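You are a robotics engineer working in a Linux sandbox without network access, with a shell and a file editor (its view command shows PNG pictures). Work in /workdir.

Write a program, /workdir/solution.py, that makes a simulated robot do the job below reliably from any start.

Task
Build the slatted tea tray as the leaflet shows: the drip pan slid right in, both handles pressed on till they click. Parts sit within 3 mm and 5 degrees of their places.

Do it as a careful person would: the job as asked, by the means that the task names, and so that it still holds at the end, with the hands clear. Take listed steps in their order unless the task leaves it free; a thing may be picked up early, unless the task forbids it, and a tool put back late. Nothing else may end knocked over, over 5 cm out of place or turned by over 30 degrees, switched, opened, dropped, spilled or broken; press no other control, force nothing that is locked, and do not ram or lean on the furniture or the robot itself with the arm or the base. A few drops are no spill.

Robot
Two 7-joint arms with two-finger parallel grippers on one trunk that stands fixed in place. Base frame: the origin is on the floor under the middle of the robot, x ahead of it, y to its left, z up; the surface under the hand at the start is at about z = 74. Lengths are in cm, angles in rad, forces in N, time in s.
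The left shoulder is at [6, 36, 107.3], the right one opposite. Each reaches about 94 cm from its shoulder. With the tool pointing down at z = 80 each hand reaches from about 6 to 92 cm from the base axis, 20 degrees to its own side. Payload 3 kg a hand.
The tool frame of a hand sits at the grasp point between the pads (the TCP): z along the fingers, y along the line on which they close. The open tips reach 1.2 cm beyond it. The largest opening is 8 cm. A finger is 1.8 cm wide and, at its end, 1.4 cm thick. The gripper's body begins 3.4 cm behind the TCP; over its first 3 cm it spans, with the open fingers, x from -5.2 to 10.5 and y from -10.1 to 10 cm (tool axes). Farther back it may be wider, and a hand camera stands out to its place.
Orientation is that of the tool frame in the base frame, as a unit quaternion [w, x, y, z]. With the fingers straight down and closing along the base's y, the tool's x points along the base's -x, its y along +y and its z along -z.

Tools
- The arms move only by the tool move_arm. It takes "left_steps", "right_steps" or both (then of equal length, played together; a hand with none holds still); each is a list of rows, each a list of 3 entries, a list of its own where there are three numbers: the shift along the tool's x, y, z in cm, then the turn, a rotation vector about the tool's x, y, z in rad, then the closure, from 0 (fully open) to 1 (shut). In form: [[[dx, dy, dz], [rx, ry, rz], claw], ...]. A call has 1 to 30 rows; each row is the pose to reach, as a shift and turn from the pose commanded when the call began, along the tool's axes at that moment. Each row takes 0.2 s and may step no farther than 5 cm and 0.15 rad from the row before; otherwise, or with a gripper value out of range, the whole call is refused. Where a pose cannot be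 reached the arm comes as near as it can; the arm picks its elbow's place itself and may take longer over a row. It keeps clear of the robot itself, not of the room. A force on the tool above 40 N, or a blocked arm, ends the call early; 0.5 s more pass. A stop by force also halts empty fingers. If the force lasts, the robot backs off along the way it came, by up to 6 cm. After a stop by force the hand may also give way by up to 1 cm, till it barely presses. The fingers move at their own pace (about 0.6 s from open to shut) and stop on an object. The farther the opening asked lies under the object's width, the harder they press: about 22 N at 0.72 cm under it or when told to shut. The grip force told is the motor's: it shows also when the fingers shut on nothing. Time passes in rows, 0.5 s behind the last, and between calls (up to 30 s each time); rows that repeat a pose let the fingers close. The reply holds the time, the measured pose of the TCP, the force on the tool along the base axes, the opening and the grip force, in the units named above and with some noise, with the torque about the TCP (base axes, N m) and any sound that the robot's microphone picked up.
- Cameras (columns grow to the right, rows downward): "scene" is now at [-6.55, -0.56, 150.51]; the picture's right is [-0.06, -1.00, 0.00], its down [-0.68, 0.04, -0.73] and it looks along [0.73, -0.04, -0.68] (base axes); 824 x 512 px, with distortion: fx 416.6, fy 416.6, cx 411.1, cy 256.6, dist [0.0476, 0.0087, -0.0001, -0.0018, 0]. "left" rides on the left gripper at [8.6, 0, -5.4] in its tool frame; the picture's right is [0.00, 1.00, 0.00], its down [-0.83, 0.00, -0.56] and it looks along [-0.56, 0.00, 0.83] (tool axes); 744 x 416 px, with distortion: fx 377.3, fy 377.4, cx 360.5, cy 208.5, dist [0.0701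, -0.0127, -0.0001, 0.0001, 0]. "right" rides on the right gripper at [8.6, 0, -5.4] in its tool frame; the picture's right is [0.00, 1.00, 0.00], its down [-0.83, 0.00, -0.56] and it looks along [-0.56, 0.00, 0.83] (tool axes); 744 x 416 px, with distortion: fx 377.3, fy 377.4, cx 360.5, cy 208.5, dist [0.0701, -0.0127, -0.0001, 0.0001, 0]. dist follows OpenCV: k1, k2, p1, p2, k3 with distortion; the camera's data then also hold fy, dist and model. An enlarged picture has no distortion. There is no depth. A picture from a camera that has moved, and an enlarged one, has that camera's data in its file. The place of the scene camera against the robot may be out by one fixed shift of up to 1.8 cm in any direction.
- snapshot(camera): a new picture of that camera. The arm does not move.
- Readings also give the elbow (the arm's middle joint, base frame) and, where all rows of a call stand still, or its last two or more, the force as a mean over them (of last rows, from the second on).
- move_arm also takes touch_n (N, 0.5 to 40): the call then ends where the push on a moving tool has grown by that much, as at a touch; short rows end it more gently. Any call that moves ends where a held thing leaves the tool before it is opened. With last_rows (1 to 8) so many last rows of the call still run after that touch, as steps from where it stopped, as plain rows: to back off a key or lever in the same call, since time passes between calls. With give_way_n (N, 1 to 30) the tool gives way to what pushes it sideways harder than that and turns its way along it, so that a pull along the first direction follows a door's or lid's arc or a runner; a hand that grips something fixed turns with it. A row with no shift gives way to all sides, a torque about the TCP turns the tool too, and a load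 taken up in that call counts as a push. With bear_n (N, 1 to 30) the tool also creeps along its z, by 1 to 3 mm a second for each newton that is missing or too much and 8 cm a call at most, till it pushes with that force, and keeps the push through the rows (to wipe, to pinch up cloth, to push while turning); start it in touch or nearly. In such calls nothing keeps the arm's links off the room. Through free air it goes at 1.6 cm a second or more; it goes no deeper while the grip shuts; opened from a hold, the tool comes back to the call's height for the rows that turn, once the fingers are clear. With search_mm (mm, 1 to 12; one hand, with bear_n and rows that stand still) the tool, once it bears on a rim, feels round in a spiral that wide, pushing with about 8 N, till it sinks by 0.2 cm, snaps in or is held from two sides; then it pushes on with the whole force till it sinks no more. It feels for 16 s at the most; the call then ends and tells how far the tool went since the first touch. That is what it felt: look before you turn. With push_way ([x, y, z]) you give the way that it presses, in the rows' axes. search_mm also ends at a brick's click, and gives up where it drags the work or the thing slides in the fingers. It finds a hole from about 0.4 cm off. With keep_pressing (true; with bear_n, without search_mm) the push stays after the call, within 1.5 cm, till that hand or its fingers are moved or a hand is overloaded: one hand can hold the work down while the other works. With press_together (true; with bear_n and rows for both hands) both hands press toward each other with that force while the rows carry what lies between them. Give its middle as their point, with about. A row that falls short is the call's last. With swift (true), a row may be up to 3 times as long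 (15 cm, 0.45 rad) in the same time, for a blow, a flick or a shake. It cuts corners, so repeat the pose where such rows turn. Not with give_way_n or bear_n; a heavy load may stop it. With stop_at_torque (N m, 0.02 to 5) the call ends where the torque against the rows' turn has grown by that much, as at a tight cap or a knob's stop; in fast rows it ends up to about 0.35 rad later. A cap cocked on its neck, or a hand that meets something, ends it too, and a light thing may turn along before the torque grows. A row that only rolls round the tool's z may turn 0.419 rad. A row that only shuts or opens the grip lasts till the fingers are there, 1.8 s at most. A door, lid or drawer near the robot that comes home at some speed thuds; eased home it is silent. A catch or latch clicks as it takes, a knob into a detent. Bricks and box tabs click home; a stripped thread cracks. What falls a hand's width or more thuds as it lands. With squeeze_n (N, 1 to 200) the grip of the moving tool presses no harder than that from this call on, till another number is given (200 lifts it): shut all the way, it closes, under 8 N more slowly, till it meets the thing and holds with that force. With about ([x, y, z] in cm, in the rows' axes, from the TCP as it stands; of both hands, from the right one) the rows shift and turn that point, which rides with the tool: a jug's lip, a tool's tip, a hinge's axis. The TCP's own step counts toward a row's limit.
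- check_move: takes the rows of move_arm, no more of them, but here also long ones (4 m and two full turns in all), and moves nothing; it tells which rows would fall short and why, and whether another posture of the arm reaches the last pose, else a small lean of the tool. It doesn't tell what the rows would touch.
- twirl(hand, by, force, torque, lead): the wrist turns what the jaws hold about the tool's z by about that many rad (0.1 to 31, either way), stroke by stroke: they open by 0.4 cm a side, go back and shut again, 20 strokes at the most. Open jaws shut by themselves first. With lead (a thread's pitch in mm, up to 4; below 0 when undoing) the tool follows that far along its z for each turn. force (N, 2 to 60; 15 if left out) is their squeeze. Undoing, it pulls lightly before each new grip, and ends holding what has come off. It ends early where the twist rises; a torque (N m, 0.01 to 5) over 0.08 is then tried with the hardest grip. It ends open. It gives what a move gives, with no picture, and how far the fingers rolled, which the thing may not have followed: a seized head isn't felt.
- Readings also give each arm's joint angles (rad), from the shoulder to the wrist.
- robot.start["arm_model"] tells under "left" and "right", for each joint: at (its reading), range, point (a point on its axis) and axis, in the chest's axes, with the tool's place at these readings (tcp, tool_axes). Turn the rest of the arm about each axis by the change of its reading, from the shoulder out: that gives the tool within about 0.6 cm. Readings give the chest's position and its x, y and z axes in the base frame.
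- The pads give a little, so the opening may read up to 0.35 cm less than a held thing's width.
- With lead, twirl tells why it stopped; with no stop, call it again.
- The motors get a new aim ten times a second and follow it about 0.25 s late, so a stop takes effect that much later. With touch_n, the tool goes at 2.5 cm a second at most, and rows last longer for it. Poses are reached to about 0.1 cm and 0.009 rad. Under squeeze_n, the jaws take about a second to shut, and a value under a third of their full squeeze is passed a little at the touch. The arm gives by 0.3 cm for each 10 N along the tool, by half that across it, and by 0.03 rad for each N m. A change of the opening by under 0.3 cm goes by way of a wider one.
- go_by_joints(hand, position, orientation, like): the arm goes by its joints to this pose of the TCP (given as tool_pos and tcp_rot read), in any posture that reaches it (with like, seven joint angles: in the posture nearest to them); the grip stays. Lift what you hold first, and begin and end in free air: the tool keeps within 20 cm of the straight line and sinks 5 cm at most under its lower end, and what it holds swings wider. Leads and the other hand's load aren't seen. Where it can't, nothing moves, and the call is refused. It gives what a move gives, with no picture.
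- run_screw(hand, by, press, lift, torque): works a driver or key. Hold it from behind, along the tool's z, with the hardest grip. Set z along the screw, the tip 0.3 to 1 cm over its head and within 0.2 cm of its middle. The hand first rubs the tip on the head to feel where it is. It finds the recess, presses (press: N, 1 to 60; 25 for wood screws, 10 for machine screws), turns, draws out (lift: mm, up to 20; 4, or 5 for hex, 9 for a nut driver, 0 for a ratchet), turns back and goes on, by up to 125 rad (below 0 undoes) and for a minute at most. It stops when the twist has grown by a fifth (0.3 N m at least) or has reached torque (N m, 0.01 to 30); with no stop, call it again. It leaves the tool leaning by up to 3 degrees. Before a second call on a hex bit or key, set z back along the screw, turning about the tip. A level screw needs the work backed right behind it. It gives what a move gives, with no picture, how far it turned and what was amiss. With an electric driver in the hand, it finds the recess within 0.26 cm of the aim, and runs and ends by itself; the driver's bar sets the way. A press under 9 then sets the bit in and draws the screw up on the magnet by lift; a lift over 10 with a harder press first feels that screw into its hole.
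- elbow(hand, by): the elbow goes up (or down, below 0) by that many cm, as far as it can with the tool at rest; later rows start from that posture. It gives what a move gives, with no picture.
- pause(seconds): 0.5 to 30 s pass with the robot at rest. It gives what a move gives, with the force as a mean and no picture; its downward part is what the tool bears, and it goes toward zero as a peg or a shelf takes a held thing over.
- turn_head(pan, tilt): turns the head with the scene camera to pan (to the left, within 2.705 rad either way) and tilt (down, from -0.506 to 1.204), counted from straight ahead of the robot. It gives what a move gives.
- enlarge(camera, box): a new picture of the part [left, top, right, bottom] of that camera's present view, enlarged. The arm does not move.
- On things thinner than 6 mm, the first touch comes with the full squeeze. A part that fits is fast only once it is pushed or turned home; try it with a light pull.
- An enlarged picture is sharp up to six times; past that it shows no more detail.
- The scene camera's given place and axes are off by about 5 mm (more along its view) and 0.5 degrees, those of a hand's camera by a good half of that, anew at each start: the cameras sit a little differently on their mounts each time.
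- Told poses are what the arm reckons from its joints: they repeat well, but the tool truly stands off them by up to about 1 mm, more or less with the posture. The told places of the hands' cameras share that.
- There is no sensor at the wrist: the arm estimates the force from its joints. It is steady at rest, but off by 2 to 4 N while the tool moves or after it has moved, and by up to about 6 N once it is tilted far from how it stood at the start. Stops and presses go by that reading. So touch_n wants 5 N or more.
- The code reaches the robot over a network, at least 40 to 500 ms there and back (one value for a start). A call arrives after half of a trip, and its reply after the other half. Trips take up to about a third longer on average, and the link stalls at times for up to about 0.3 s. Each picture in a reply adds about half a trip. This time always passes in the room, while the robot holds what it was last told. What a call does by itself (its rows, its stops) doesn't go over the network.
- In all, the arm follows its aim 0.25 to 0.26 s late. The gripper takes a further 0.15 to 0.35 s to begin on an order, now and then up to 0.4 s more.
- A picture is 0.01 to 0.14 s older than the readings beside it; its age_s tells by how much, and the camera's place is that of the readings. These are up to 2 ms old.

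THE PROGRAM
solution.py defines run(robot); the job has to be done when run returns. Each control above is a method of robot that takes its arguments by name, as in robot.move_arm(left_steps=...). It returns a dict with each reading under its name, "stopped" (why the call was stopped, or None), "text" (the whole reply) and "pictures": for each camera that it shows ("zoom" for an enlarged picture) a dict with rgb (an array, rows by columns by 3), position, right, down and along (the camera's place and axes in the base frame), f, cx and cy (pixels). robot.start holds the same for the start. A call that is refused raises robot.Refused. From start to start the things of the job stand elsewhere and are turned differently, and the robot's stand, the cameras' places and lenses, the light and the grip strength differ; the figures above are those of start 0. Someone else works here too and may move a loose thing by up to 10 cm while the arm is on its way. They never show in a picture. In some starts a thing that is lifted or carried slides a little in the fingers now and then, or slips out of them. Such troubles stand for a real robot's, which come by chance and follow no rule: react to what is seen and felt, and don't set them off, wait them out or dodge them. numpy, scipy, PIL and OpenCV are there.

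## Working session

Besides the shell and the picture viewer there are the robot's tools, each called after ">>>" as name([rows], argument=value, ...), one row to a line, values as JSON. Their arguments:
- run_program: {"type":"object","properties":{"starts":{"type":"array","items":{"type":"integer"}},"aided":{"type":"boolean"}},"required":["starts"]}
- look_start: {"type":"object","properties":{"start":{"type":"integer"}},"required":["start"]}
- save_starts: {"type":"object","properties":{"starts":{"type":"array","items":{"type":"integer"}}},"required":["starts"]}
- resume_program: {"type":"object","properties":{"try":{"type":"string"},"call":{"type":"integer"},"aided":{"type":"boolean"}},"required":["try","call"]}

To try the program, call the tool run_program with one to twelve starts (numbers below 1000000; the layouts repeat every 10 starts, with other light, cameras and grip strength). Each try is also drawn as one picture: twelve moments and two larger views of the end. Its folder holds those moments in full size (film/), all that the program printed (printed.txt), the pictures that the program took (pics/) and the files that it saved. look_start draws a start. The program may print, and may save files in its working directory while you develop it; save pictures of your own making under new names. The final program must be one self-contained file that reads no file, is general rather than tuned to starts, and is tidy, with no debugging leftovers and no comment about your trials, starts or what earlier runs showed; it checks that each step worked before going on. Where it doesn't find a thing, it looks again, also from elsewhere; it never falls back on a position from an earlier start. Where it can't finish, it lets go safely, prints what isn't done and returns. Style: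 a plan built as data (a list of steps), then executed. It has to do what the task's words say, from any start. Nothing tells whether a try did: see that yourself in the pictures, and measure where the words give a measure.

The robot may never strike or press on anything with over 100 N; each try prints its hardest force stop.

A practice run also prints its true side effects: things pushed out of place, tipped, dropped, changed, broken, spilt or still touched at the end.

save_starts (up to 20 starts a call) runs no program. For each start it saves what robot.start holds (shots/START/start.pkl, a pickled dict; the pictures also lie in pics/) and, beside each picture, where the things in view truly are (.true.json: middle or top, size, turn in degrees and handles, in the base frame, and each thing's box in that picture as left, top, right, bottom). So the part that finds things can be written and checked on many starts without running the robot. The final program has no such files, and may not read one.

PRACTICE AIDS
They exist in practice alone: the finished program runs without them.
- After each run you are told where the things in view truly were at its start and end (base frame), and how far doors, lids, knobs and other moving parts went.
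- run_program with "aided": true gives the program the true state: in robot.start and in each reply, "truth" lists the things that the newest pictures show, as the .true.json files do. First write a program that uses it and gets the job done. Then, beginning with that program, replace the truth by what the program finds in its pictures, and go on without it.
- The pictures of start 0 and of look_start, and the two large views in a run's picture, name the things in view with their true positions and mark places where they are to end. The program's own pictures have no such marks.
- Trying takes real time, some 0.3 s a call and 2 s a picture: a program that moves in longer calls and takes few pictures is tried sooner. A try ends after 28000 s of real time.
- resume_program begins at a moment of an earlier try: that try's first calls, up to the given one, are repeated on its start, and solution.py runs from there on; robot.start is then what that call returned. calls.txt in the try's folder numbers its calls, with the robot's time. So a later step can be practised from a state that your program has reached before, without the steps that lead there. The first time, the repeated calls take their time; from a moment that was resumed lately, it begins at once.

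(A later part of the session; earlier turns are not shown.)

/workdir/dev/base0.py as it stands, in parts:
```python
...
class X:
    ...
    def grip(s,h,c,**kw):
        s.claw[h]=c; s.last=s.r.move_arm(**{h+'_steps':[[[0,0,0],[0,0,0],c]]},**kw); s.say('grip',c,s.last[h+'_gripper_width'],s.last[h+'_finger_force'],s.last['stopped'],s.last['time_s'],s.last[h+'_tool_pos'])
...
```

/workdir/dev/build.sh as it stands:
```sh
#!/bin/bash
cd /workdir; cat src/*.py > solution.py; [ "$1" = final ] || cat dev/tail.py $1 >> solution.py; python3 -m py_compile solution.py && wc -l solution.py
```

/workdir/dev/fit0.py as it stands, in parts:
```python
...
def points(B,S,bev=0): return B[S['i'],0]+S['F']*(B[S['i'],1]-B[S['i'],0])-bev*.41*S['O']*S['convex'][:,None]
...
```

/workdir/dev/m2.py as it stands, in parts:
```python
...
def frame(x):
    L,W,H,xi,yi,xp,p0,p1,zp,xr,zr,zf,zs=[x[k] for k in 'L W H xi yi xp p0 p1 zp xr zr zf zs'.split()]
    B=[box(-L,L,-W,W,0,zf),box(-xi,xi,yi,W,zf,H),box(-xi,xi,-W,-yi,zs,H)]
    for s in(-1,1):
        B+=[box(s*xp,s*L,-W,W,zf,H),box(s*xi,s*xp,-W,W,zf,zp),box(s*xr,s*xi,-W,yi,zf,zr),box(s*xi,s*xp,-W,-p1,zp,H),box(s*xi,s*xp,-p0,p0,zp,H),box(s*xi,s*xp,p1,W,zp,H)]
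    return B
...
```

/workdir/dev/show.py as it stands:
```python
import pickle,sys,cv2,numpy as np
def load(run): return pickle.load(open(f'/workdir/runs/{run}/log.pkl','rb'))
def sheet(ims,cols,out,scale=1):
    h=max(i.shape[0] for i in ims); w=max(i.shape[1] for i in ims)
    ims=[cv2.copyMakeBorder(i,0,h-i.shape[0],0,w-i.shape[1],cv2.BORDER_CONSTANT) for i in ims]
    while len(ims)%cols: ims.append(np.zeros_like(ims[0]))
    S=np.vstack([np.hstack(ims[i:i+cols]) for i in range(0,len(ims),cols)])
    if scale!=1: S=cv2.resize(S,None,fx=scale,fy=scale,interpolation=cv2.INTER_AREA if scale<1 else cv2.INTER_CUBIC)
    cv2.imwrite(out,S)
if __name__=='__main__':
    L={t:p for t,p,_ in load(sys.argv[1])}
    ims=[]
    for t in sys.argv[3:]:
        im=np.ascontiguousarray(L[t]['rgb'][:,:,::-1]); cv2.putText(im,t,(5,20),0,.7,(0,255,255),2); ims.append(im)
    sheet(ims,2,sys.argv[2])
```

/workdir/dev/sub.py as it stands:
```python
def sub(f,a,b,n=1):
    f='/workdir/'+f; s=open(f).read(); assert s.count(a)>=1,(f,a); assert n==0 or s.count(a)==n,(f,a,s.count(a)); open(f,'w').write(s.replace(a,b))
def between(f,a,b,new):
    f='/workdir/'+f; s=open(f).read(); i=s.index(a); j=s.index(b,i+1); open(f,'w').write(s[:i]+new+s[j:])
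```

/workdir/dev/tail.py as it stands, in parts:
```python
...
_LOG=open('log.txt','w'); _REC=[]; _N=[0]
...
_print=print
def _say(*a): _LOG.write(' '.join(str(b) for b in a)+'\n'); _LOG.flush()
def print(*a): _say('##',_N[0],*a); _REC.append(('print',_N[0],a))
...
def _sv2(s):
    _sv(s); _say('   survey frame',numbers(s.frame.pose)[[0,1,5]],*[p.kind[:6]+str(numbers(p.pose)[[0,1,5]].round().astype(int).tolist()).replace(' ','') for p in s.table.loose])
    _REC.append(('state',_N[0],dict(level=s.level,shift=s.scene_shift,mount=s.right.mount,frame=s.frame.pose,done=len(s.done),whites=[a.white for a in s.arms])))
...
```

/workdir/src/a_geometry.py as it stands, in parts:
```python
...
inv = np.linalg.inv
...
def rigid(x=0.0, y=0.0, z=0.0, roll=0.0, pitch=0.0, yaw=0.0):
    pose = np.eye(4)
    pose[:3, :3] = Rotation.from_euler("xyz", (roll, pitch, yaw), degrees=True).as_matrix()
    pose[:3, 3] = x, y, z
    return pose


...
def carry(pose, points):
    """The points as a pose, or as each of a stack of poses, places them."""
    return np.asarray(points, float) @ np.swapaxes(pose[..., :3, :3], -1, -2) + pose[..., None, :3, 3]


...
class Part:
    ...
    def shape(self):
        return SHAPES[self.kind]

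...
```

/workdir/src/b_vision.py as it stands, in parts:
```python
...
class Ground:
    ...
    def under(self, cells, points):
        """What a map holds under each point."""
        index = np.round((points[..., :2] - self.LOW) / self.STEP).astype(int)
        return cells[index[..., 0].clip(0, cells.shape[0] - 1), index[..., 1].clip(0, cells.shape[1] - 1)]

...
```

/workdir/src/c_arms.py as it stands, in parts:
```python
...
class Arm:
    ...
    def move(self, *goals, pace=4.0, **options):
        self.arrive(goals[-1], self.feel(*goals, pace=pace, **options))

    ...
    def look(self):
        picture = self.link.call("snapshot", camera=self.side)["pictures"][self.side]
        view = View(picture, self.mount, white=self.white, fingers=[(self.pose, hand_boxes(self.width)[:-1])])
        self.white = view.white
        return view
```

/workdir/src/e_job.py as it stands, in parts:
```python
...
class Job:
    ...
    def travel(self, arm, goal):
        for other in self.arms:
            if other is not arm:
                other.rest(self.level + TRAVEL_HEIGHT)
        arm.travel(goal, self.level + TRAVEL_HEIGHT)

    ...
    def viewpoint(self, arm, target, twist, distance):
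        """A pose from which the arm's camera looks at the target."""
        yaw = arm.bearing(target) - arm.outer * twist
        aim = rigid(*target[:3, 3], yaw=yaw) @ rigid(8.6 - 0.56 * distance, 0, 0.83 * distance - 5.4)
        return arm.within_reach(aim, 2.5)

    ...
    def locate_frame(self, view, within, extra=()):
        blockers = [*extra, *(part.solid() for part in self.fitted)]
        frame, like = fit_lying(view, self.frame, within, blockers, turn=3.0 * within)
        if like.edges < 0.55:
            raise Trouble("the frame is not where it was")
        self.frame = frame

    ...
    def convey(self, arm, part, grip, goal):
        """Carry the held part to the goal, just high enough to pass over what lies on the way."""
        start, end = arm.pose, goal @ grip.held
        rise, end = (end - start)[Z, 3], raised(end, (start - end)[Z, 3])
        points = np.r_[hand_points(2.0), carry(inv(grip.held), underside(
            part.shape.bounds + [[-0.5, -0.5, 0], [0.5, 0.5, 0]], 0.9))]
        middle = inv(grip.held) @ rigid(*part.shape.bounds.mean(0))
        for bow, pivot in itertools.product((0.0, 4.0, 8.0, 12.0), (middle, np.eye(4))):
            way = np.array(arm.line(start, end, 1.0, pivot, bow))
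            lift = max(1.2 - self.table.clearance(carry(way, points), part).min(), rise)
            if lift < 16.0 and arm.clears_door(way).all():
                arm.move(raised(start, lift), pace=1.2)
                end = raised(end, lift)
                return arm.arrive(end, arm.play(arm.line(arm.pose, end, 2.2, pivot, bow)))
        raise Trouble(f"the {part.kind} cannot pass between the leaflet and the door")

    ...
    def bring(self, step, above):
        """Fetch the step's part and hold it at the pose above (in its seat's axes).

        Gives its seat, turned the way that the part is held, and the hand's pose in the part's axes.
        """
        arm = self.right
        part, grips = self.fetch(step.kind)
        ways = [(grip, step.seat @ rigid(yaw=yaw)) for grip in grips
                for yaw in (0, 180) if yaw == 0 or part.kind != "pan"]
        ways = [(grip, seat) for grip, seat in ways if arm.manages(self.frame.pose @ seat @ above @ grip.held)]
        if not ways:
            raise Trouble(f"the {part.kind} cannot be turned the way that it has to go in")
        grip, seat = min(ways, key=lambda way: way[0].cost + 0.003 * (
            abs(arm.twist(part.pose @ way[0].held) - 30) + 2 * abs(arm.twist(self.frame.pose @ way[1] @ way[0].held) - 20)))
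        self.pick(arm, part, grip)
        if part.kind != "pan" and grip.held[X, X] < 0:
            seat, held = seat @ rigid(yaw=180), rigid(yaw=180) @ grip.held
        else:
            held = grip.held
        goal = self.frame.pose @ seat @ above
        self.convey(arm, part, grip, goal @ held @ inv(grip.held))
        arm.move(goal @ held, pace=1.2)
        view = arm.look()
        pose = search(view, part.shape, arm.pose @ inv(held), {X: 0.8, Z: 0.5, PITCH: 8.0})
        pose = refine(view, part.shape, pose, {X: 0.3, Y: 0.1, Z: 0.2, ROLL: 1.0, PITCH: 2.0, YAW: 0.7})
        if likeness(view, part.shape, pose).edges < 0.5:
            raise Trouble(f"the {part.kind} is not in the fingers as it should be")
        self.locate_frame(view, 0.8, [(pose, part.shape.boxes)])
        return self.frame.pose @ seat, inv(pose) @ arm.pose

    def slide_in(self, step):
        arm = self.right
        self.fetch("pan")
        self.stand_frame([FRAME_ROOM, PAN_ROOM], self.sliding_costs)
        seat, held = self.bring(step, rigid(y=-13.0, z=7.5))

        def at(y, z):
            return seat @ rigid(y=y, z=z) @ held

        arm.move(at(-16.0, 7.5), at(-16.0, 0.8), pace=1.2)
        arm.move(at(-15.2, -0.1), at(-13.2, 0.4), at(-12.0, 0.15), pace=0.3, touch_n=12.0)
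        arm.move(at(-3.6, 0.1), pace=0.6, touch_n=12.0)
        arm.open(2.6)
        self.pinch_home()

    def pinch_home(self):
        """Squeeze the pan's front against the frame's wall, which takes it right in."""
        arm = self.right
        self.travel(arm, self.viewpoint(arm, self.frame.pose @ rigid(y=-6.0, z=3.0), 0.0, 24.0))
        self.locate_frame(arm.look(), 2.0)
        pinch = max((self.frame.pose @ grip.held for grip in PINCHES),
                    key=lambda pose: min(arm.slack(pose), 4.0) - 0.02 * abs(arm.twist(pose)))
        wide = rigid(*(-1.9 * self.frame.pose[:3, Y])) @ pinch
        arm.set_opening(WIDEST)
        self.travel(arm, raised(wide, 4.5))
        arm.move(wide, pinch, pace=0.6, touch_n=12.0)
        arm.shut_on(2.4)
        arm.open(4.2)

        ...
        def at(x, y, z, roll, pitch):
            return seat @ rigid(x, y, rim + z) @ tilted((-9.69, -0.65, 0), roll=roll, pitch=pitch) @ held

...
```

```bash
cd /workdir && python3 - <<'EOF'
import sys; sys.path.insert(0,'/workdir/dev')
from sub import *
sub('src/e_job.py','''        middle = inv(grip.held) @ rigid(*part.shape.bounds.mean(0))
''','''        points = points[~self.table.ground.under(self.table.leaflet, carry(start, points))]
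        middle = inv(grip.held) @ rigid(*part.shape.bounds.mean(0))
''')
EOF
dev/build.sh
```

```text
1336 solution.py
```

>>> run_program(starts=[0,1,4])

```text
start 0: the program ran to its end; ended at 191 s after 82 calls; force stops 0; side effects: tt pan is still touched; picture: runs/009_start0/film.png
truly, at the start (base frame, cm): tea tray frame middle [81.6, -9.5, 77.1], turned -89.0 degrees; drip pan middle [80.8, -42.9, 75.3], turned 93.0 degrees; notched bearer middle [61.2, -31.4, 74.9], turned -93.0 degrees; notched bearer middle [77.8, -28.1, 74.9], turned 168.0 degrees; dark slat middle [82.3, 5.6, 74.8], turned -85.0 degrees; pale slat middle [67.1, 8.2, 74.8], turned 90.0 degrees; dark slat middle [82.8, 14.5, 74.8], turned 97.0 degrees; pale slat middle [69.9, 21.9, 74.8], turned 172.0 degrees; dark slat middle [82.7, 19.4, 74.8], turned 79.0 degrees; pale slat middle [61.2, 24.6, 74.8], turned 37.0 degrees; tray handle middle [58.1, -1.9, 75.5], turned 17.0 degrees; tray handle middle [66.4, -7.7, 75.5], turned -48.0 degrees; needle case middle [58.0, 45.5, 72.9], turned -85.0 degrees; wax tin middle [66.0, 46.5, 73.0], turned -90.0 degrees; reel middle [75.0, 47.0, 73.2], turned -90.0 degrees; kit box inner wall middle [66.0, 56.9, 72.1], turned to -0.0 degrees (shut 90.0, open 0.0)
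truly, at the end (base frame, cm): tea tray frame middle [81.6, -9.5, 77.1], turned -89.0 degrees; drip pan middle [66.4, -9.4, 83.2], turned -89.0 degrees; notched bearer middle [61.2, -31.4, 74.9], turned -93.0 degrees; notched bearer middle [77.8, -28.1, 74.9], turned 168.0 degrees; dark slat middle [82.3, 5.6, 74.8], turned -85.0 degrees; pale slat middle [67.1, 8.2, 74.8], turned 90.0 degrees; dark slat middle [82.8, 14.5, 74.8], turned 97.0 degrees; pale slat middle [69.9, 21.9, 74.8], turned 172.0 degrees; dark slat middle [82.7, 19.4, 74.8], turned 79.0 degrees; pale slat middle [61.2, 24.6, 74.8], turned 37.0 degrees; tray handle middle [62.3, 3.5, 75.5], turned 91.0 degrees; tray handle middle [68.6, -35.4, 75.5], turned -15.0 degrees; tray leaflet middle [103.1, -11.7, 87.3], turned -90.0 degrees
truly, parts that move: kit box inner wall turns from 90 (shut) to 0 (open) degrees: -0 at the start, -0 to -0 on the way, -0 at the end
EXC Trouble('the frame is not where it was') at call 82
82 drip pan: the frame is not where it was

start 1: the program ran to its end; ended at 99 s after 50 calls; force stops 0; side effects: tt pan is still touched; picture: runs/009_start1/film.png
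truly, at the start (base frame, cm): tea tray frame middle [80.4, -7.0, 77.1], turned -102.0 degrees; drip pan middle [81.4, -36.2, 75.3], turned -100.0 degrees; notched bearer middle [58.9, -23.8, 74.9], turned 88.0 degrees; notched bearer middle [64.2, -35.6, 74.9], turned 100.0 degrees; dark slat middle [84.1, 7.9, 74.8], turned -96.0 degrees; pale slat middle [64.8, 8.9, 74.8], turned -87.0 degrees; dark slat middle [83.3, 12.7, 74.8], turned -101.0 degrees; pale slat middle [69.0, 20.1, 74.8], turned -93.0 degrees; dark slat middle [92.9, 20.5, 74.8], turned -106.0 degrees; pale slat middle [77.0, 26.2, 74.8], turned 66.0 degrees; tray handle middle [61.3, 2.3, 75.5], turned -70.0 degrees; tray handle middle [63.0, -7.6, 75.5], turned -23.0 degrees; needle case middle [58.0, 45.5, 72.9], turned -85.0 degrees; wax tin middle [66.0, 46.5, 73.0], turned -90.0 degrees
truly, at the end (base frame, cm): tea tray frame middle [80.7, -7.1, 77.1], turned 0.0 degrees; drip pan middle [80.9, -22.4, 83.4], turned 0.0 degrees; notched bearer middle [58.9, -23.8, 74.9], turned 88.0 degrees; notched bearer middle [64.2, -35.6, 74.9], turned 100.0 degrees; dark slat middle [84.1, 7.9, 74.8], turned -96.0 degrees; pale slat middle [64.8, 8.9, 74.8], turned -87.0 degrees; dark slat middle [83.3, 12.7, 74.8], turned -101.0 degrees; pale slat middle [69.0, 20.1, 74.8], turned -93.0 degrees; dark slat middle [92.9, 20.5, 74.8], turned -106.0 degrees; pale slat middle [77.0, 26.2, 74.8], turned 66.0 degrees; tray handle middle [61.3, 2.3, 75.5], turned -70.0 degrees; tray handle middle [63.0, -7.6, 75.5], turned -23.0 degrees; tray leaflet middle [104.1, -10.3, 87.3], turned -90.0 degrees
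EXC Trouble('the frame is not where it was') at call 50
50 drip pan: the frame is not where it was

start 4: the program ran to its end; ended at 94 s after 49 calls; force stops 0; side effects: tt pan is still touched; picture: runs/009_start4/film.png
truly, at the start (base frame, cm): tea tray frame middle [80.1, -10.1, 77.1], turned 78.0 degrees; drip pan middle [83.4, -39.3, 75.3], turned -88.0 degrees; notched bearer middle [59.4, -34.8, 74.9], turned -77.0 degrees; notched bearer middle [66.4, -19.9, 74.9], turned -85.0 degrees; dark slat middle [82.7, 6.5, 74.8], turned -94.0 degrees; pale slat middle [64.5, 8.0, 74.8], turned -77.0 degrees; dark slat middle [81.7, 12.3, 74.8], turned -79.0 degrees; pale slat middle [67.9, 19.7, 74.8], turned -86.0 degrees; dark slat middle [90.2, 23.9, 74.8], turned 71.0 degrees; pale slat middle [71.4, 25.3, 74.8], turned -105.0 degrees; tray handle middle [62.2, 2.3, 75.5], turned -80.0 degrees; tray handle middle [58.1, -4.2, 75.5], turned 117.0 degrees; wax tin middle [66.0, 46.5, 73.0], turned -90.0 degrees; needle case middle [58.0, 45.5, 72.9], turned -85.0 degrees; reel middle [75.0, 47.0, 73.2], turned -90.0 degrees
truly, at the end (base frame, cm): tea tray frame middle [80.4, -17.5, 77.1], turned 0.0 degrees; drip pan middle [80.6, -33.0, 83.2], turned 0.0 degrees; notched bearer middle [59.4, -34.8, 74.9], turned -77.0 degrees; notched bearer middle [66.4, -19.9, 74.9], turned -85.0 degrees; dark slat middle [82.7, 6.5, 74.8], turned -94.0 degrees; pale slat middle [64.5, 8.0, 74.8], turned -77.0 degrees; dark slat middle [81.7, 12.3, 74.8], turned -79.0 degrees; pale slat middle [67.9, 19.7, 74.8], turned -86.0 degrees; dark slat middle [90.2, 23.9, 74.8], turned 71.0 degrees; pale slat middle [71.4, 25.3, 74.8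], turned -105.0 degrees; tray handle middle [62.2, 2.3, 75.5], turned -80.0 degrees; tray handle middle [58.1, -4.2, 75.5], turned 117.0 degrees; tray leaflet middle [103.7, -6.1, 87.3], turned -88.0 degrees
EXC Trouble('the frame is not where it was') at call 49
49 drip pan: the frame is not where it was
```

```bash
cd /workdir; tail -n +29 runs/009_start1/log.txt | cut -c1-200 | grep -v '^  File\|^    ' ; grep 'fit 82\|fit 49' runs/009_start0/log.txt runs/009_start4/log.txt; python3 dev/ov.py 009_start1 50,50r 0.5 2; cp pics/a.png pics/b.png; python3 dev/ov.py 009_start0 82,82r 0.5 2; python3 -c "
import cv2,numpy as np
cv2.imwrite('pics/a.png',np.vstack([cv2.imread('pics/b.png'),cv2.imread('pics/a.png')]))"
```

```text
21 r move 12  [ 64.93 -24.98  96.     0.23   0.34  -0.46] w 0.0 F [0.6, -0.2, 0.0] t 40.3 
22 r go_b 0  [ 49.98 -37.   121.98   0.11  -0.23  -0.  ] w 0.0 F [-0.2, 0.9, -0.4] t 42.4 
23 snapshot scene
24 enlarge scene
   survey frame [  80.52   -6.92 -102.45] pale s[77,26,156] pan[75,-35,-100] pale s[65,9,3] dark s[93,21,164] bearer[59,-24,88] bearer[64,-36,99] dark s[83,13,169] pale s[69,20,-3] dark s[84,8,174] ha
## 24 moving the frame with the right hand
25 r go_b 0  [ 65.01 -24.95  95.99   0.     0.11   0.11] w 0.0 F [0.4, -0.1, 2.0] t 50.0 
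26 r move 12  [73.34 -5.41 86.16 -0.16 -0.02 77.5 ] w 3.2 F [-0.2, -1.2, 0.9] t 53.2 
27 snapshot right
   fit 27 frame [  80.58   -6.85   74.2     0.      0.   -102.44] [0.91 0.96 0.91] 424
28 r move 2  [73.37 -5.29 81.27 -0.09  0.07 77.41] w 3.2 F [0.2, 0.0, 1.5] t 54.6 
29 r move 5 {'touch_n': 10.0} [73.32 -5.2  78.67 -0.09  0.07 77.41] w 3.2 F [0.2, -1.6, 0.3] t 56.3 
30 r move 1  [73.31 -5.2  78.67 -0.16 -0.02 77.82] w 1.19 F [0.0, -1.0, 0.3] t 57.6 
31 r move 4  [73.32 -5.18 82.76  0.48  0.05 77.91] w 1.19 F [0.5, -1.1, -5.0] t 59.0 
32 r move 14  [ 80.45 -14.5   82.93  -0.12   0.8  179.08] w 1.19 F [-0.2, -0.4, -2.5] t 62.5 
33 r move 3  [  80.45  -14.33   79.66    0.11   -0.12 -179.54] w 1.19 F [-0.6, -0.7, -1.7] t 63.8 
34 r move 4 {'touch_n': 10.0} [  80.55  -14.41   78.75   -0.23   -0.11 -180.  ] w 1.19 F [1.3, -1.2, -1.8] t 65.2 
35 r move 1  [  80.5   -14.41   78.7    -0.23   -0.34 -179.88] w 3.19 F [1.0, -1.3, 1.2] t 66.5 
36 r move 22  [ 68.76 -22.45  93.84  -0.3   -0.13  43.33] w 3.19 F [0.5, -0.6, 0.4] t 71.5 
37 r move 6  [ 65.04 -24.96  96.03  -0.34  -0.34  -0.11] w 3.19 F [1.3, 0.1, 0.6] t 73.4 
38 r go_b 0  [ 50.03 -37.03 122.01   0.11  -0.     0.11] w 3.19 F [0.6, -1.2, 1.0] t 76.1 
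39 snapshot scene
40 enlarge scene
   survey frame [80.77 -6.98 -0.04] pale s[77,26,156] pan[75,-35,-100] pale s[65,9,3] bearer[59,-24,88] dark s[93,21,164] bearer[64,-36,99] dark s[83,13,169] pale s[69,20,-3] dark s[84,8,174] handle[6
41 r go_b 0  [ 65.02 -25.05  96.     0.11   0.     0.  ] w 3.19 F [-0.8, 0.0, 0.7] t 83.7 
42 r move 15  [  74.72  -37.18   83.55    0.      0.   -100.23] w 2.58 F [0.0, -0.7, -0.3] t 87.5 
43 snapshot right
   fit 43 pan [  75.31  -34.79   74.2     0.      0.   -100.14] [0.91 1.   0.99] 155
44 r move 2  [  74.86  -36.93   78.58    0.      0.   -100.23] w 2.58 F [1.5, -0.4, 0.7] t 88.8 
45 r move 5 {'touch_n': 10.0} [  74.99  -37.     75.97    0.      0.   -100.14] w 2.58 F [1.0, -0.2, 0.7] t 90.5 
46 r move 1  [  74.99  -37.     75.97    0.      0.   -100.23] w 1.18 F [0.1, -0.3, 1.3] t 91.8 
47 r move 7  [  74.9   -36.97   84.01   -0.23   -0.1  -100.23] w 1.18 F [0.1, -0.7, -1.6] t 93.8 
48 r move 14  [ 82.98 -28.54  84.    -0.11  -0.46  -0.11] w 1.18 F [-0.7, -0.8, -1.4] t 97.5 
49 r move 1  [ 82.97 -28.6   84.     0.34   0.11   0.34] w 1.18 F [0.6, -0.5, -1.1] t 98.3 
50 snapshot right
   fit 50 pan [ 80.77 -28.61  81.68   0.37  -0.21  -0.16] [0.68 0.5  0.5 ] 56
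   fit 50 frame [80.77 -6.98 74.2   0.    0.   -0.04] [0. 0. 0.] 0
## 50 drip pan: the frame is not where it was
Traceback (most recent call last):
<run_path>.Trouble: the frame is not where it was

runs/009_start0/log.txt:   fit 82 pan [ 60.13  -9.74  82.1   -0.14   0.65 -88.78] [1.   0.77 0.77] 58
runs/009_start0/log.txt:   fit 82 frame [ 81.66  -9.42  74.15   0.     0.   -89.04] [0. 0. 0.] 0
runs/009_start4/log.txt:   fit 49 pan [ 80.48 -39.26  82.21   0.09  -2.48  -0.39] [1.   0.98 0.98] 56
runs/009_start4/log.txt:   fit 49 frame [ 80.48 -17.57  74.17   0.     0.    -0.02] [0. 0. 0.] 0
```

View /workdir/pics/a.png

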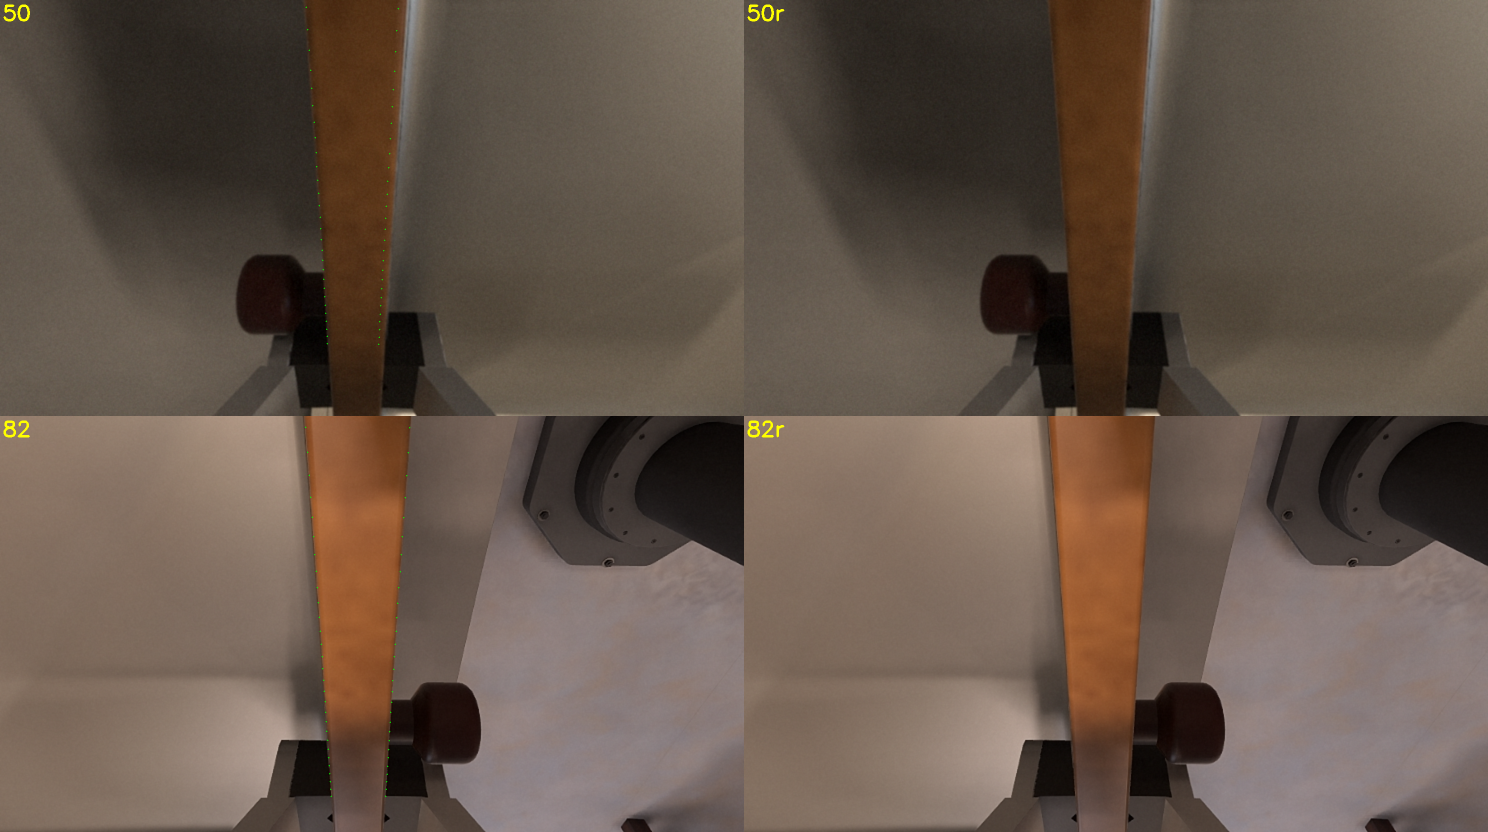

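```bash
cd /workdir && python3 - <<'EOF'
import sys; sys.path.insert(0,'/workdir/dev')
from sub import *
sub('src/e_job.py','''        arm.move(goal @ held, pace=1.2)
        view = arm.look()
''','''        arm.move(goal @ held, pace=1.2)
        if part.kind == "pan":
            return self.frame.pose @ seat, held
        view = arm.look()
''')
sub('src/e_job.py','''        seat, held = self.bring(step, rigid(y=-13.0, z=7.5))
''','''        self.view_slot(1.0)
        seat, held = self.bring(step, rigid(y=-16.0, z=1.5))
''')
sub('src/e_job.py','''        arm.move(at(-16.0, 7.5), at(-16.0, 0.8), pace=1.2)
''','')
sub('src/e_job.py','''        self.travel(arm, self.viewpoint(arm, self.frame.pose @ rigid(y=-6.0, z=3.0), 0.0, 24.0))
        self.locate_frame(arm.look(), 2.0)
''','''        self.view_slot(2.0)
''')
sub('src/e_job.py','''    def pinch_home(self):''','''    def view_slot(self, within):
        arm = self.right
        self.travel(arm, self.viewpoint(arm, self.frame.pose @ rigid(y=-4.0, z=3.0), 0.0, 24.0))
        self.locate_frame(arm.look(), within)

    def pinch_home(self):''')
sub('dev/tail.py',"def _say(*a): _LOG.write(","_T0=_tm.time()\ndef _say(*a): _LOG.write(")
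sub('dev/tail.py',"_say('   survey frame',","_say('   survey real %d cpu %d frame'%(_tm.time()-_T0,_tm.process_time()),")
EOF
dev/build.sh
```

```text
1343 solution.py
```

>>> run_program(starts=[1,4,6])

```text
start 1: the program crashed; ended at 188 s after 93 calls; force stops 0; side effects: tt bearer1 is still touched; picture: runs/010_start1/film.png
truly, at the start (base frame, cm): tea tray frame middle [80.4, -7.0, 77.1], turned -102.0 degrees; drip pan middle [81.4, -36.2, 75.3], turned -100.0 degrees; notched bearer middle [58.9, -23.8, 74.9], turned 88.0 degrees; notched bearer middle [64.2, -35.6, 74.9], turned 100.0 degrees; dark slat middle [84.1, 7.9, 74.8], turned -96.0 degrees; pale slat middle [64.8, 8.9, 74.8], turned -87.0 degrees; dark slat middle [83.3, 12.7, 74.8], turned -101.0 degrees; pale slat middle [69.0, 20.1, 74.8], turned -93.0 degrees; dark slat middle [92.9, 20.5, 74.8], turned -106.0 degrees; pale slat middle [77.0, 26.2, 74.8], turned 66.0 degrees; tray handle middle [61.3, 2.3, 75.5], turned -70.0 degrees; tray handle middle [63.0, -7.6, 75.5], turned -23.0 degrees; needle case middle [58.0, 45.5, 72.9], turned -85.0 degrees; wax tin middle [66.0, 46.5, 73.0], turned -90.0 degrees
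truly, at the end (base frame, cm): tea tray frame middle [77.5, -25.1, 77.1], turned -80.0 degrees; drip pan middle [75.2, -25.5, 75.8], turned -80.0 degrees; notched bearer middle [58.9, -23.8, 74.9], turned 88.0 degrees; notched bearer middle [79.3, -24.8, 81.3], turned 101.0 degrees; dark slat middle [84.1, 7.9, 74.8], turned -96.0 degrees; pale slat middle [64.8, 8.9, 74.8], turned -87.0 degrees; dark slat middle [83.3, 12.7, 74.8], turned -101.0 degrees; pale slat middle [69.0, 20.1, 74.8], turned -93.0 degrees; dark slat middle [92.9, 20.5, 74.8], turned -106.0 degrees; pale slat middle [77.0, 26.2, 74.8], turned 66.0 degrees; tray handle middle [61.3, 2.3, 75.5], turned -70.0 degrees; tray handle middle [63.0, -7.6, 75.5], turned -23.0 degrees; tray leaflet middle [104.1, -10.3, 87.3], turned -90.0 degrees
EXC Trouble('the right hand did not get there (it fell short)') at call 93
Traceback (most recent call last):
  File "solution.py", line 1341, in run
    _pk.dump(_REC,open('rec.pkl','wb'))
    ~~~~~~~~^^^^^^^^^^^^^^^^^^^^^^^^^^^
_pickle.PicklingError: Can't pickle <class '<run_path>.Likeness'>: import of module '<run_path>' failed

start 4: the program crashed; ended at 232 s after 113 calls; force stops 0; side effects: tt bearer1 is still touched; picture: runs/010_start4/film.png
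truly, at the start (base frame, cm): tea tray frame middle [80.1, -10.1, 77.1], turned 78.0 degrees; drip pan middle [83.4, -39.3, 75.3], turned -88.0 degrees; notched bearer middle [59.4, -34.8, 74.9], turned -77.0 degrees; notched bearer middle [66.4, -19.9, 74.9], turned -85.0 degrees; dark slat middle [82.7, 6.5, 74.8], turned -94.0 degrees; pale slat middle [64.5, 8.0, 74.8], turned -77.0 degrees; dark slat middle [81.7, 12.3, 74.8], turned -79.0 degrees; pale slat middle [67.9, 19.7, 74.8], turned -86.0 degrees; dark slat middle [90.2, 23.9, 74.8], turned 71.0 degrees; pale slat middle [71.4, 25.3, 74.8], turned -105.0 degrees; tray handle middle [62.2, 2.3, 75.5], turned -80.0 degrees; tray handle middle [58.1, -4.2, 75.5], turned 117.0 degrees; wax tin middle [66.0, 46.5, 73.0], turned -90.0 degrees; needle case middle [58.0, 45.5, 72.9], turned -85.0 degrees; reel middle [75.0, 47.0, 73.2], turned -90.0 degrees
truly, at the end (base frame, cm): tea tray frame middle [79.1, -35.7, 77.1], turned 70.0 degrees; drip pan middle [81.4, -36.5, 75.8], turned 70.0 degrees; notched bearer middle [75.2, -34.3, 77.5], turned -110.0 degrees; notched bearer middle [81.3, -37.0, 81.2], turned -110.0 degrees; dark slat middle [82.7, 6.5, 74.8], turned -94.0 degrees; pale slat middle [64.5, 8.0, 74.8], turned -77.0 degrees; dark slat middle [81.7, 12.3, 74.8], turned -79.0 degrees; pale slat middle [67.9, 19.7, 74.8], turned -86.0 degrees; dark slat middle [90.2, 23.9, 74.8], turned 71.0 degrees; pale slat middle [71.4, 25.3, 74.8], turned -105.0 degrees; tray handle middle [62.2, 2.3, 75.5], turned -80.0 degrees; tray handle middle [58.1, -4.2, 75.5], turned 117.0 degrees; tray leaflet middle [103.7, -6.1, 87.3], turned -88.0 degrees
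EXC Trouble('the right hand did not get there (it fell short)') at call 113
Traceback (most recent call last):
  File "solution.py", line 1341, in run
    _pk.dump(_REC,open('rec.pkl','wb'))
    ~~~~~~~~^^^^^^^^^^^^^^^^^^^^^^^^^^^
_pickle.PicklingError: Can't pickle <class '<run_path>.Likeness'>: import of module '<run_path>' failed

start 6: the program crashed; ended at 326 s after 163 calls; force stops 0; side effects: none; picture: runs/010_start6/film.png
truly, at the start (base frame, cm): tea tray frame middle [79.8, -12.4, 77.1], turned -89.0 degrees; drip pan middle [82.0, -37.0, 75.3], turned -86.0 degrees; notched bearer middle [60.5, -28.3, 74.9], turned 96.0 degrees; notched bearer middle [66.2, -19.0, 74.9], turned -95.0 degrees; dark slat middle [80.9, 10.7, 74.8], turned -61.0 degrees; pale slat middle [63.9, 5.9, 74.8], turned -74.0 degrees; dark slat middle [87.1, 19.9, 74.8], turned 87.0 degrees; pale slat middle [65.3, 11.4, 74.8], turned -98.0 degrees; dark slat middle [81.1, 30.5, 74.8], turned -158.0 degrees; pale slat middle [69.7, 21.0, 74.8], turned 129.0 degrees; tray handle middle [63.4, -1.4, 75.5], turned 52.0 degrees; tray handle middle [58.5, -7.8, 75.5], turned 97.0 degrees; needle case middle [58.0, 45.5, 72.9], turned -85.0 degrees; wax tin middle [66.0, 46.5, 73.0], turned -90.0 degrees; reel middle [75.0, 47.0, 73.2], turned -90.0 degrees
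truly, at the end (base frame, cm): tea tray frame middle [77.6, -34.4, 77.1], turned 70.0 degrees; drip pan middle [79.8, -35.2, 75.8], turned 70.0 degrees; notched bearer middle [73.7, -32.9, 77.5], turned 70.0 degrees; notched bearer middle [81.5, -35.7, 77.5], turned -110.0 degrees; dark slat middle [75.2, -41.0, 78.5], turned -110.0 degrees; pale slat middle [63.9, 5.9, 74.8], turned -74.0 degrees; dark slat middle [87.1, 19.9, 74.8], turned 87.0 degrees; pale slat middle [65.3, 11.4, 74.8], turned -98.0 degrees; dark slat middle [81.1, 30.5, 74.8], turned -158.0 degrees; pale slat middle [69.7, 21.0, 74.8], turned 129.0 degrees; tray handle middle [63.4, -1.4, 75.5], turned 52.0 degrees; tray handle middle [58.5, -7.8, 75.5], turned 97.0 degrees; reel middle [75.0, 47.0, 73.2], turned -90.0 degrees; wax tin middle [66.0, 46.5, 73.0], turned -90.0 degrees; needle case middle [58.0, 45.5, 72.9], turned -85.0 degrees; kit box inner wall middle [66.0, 56.9, 72.1], turned to -0.0 degrees (shut 90.0, open 0.0)
truly, parts that move: kit box inner wall turns from 90 (shut) to 0 (open) degrees: -0 at the start, -0 to -0 on the way, -0 at the end
EXC Trouble('the dark slat is no longer where it was') at call 163
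Traceback (most recent call last):
  File "solution.py", line 1341, in run
    _pk.dump(_REC,open('rec.pkl','wb'))
    ~~~~~~~~^^^^^^^^^^^^^^^^^^^^^^^^^^^
_pickle.PicklingError: Can't pickle <class '<run_path>.Likeness'>: import of module '<run_path>' failed
```

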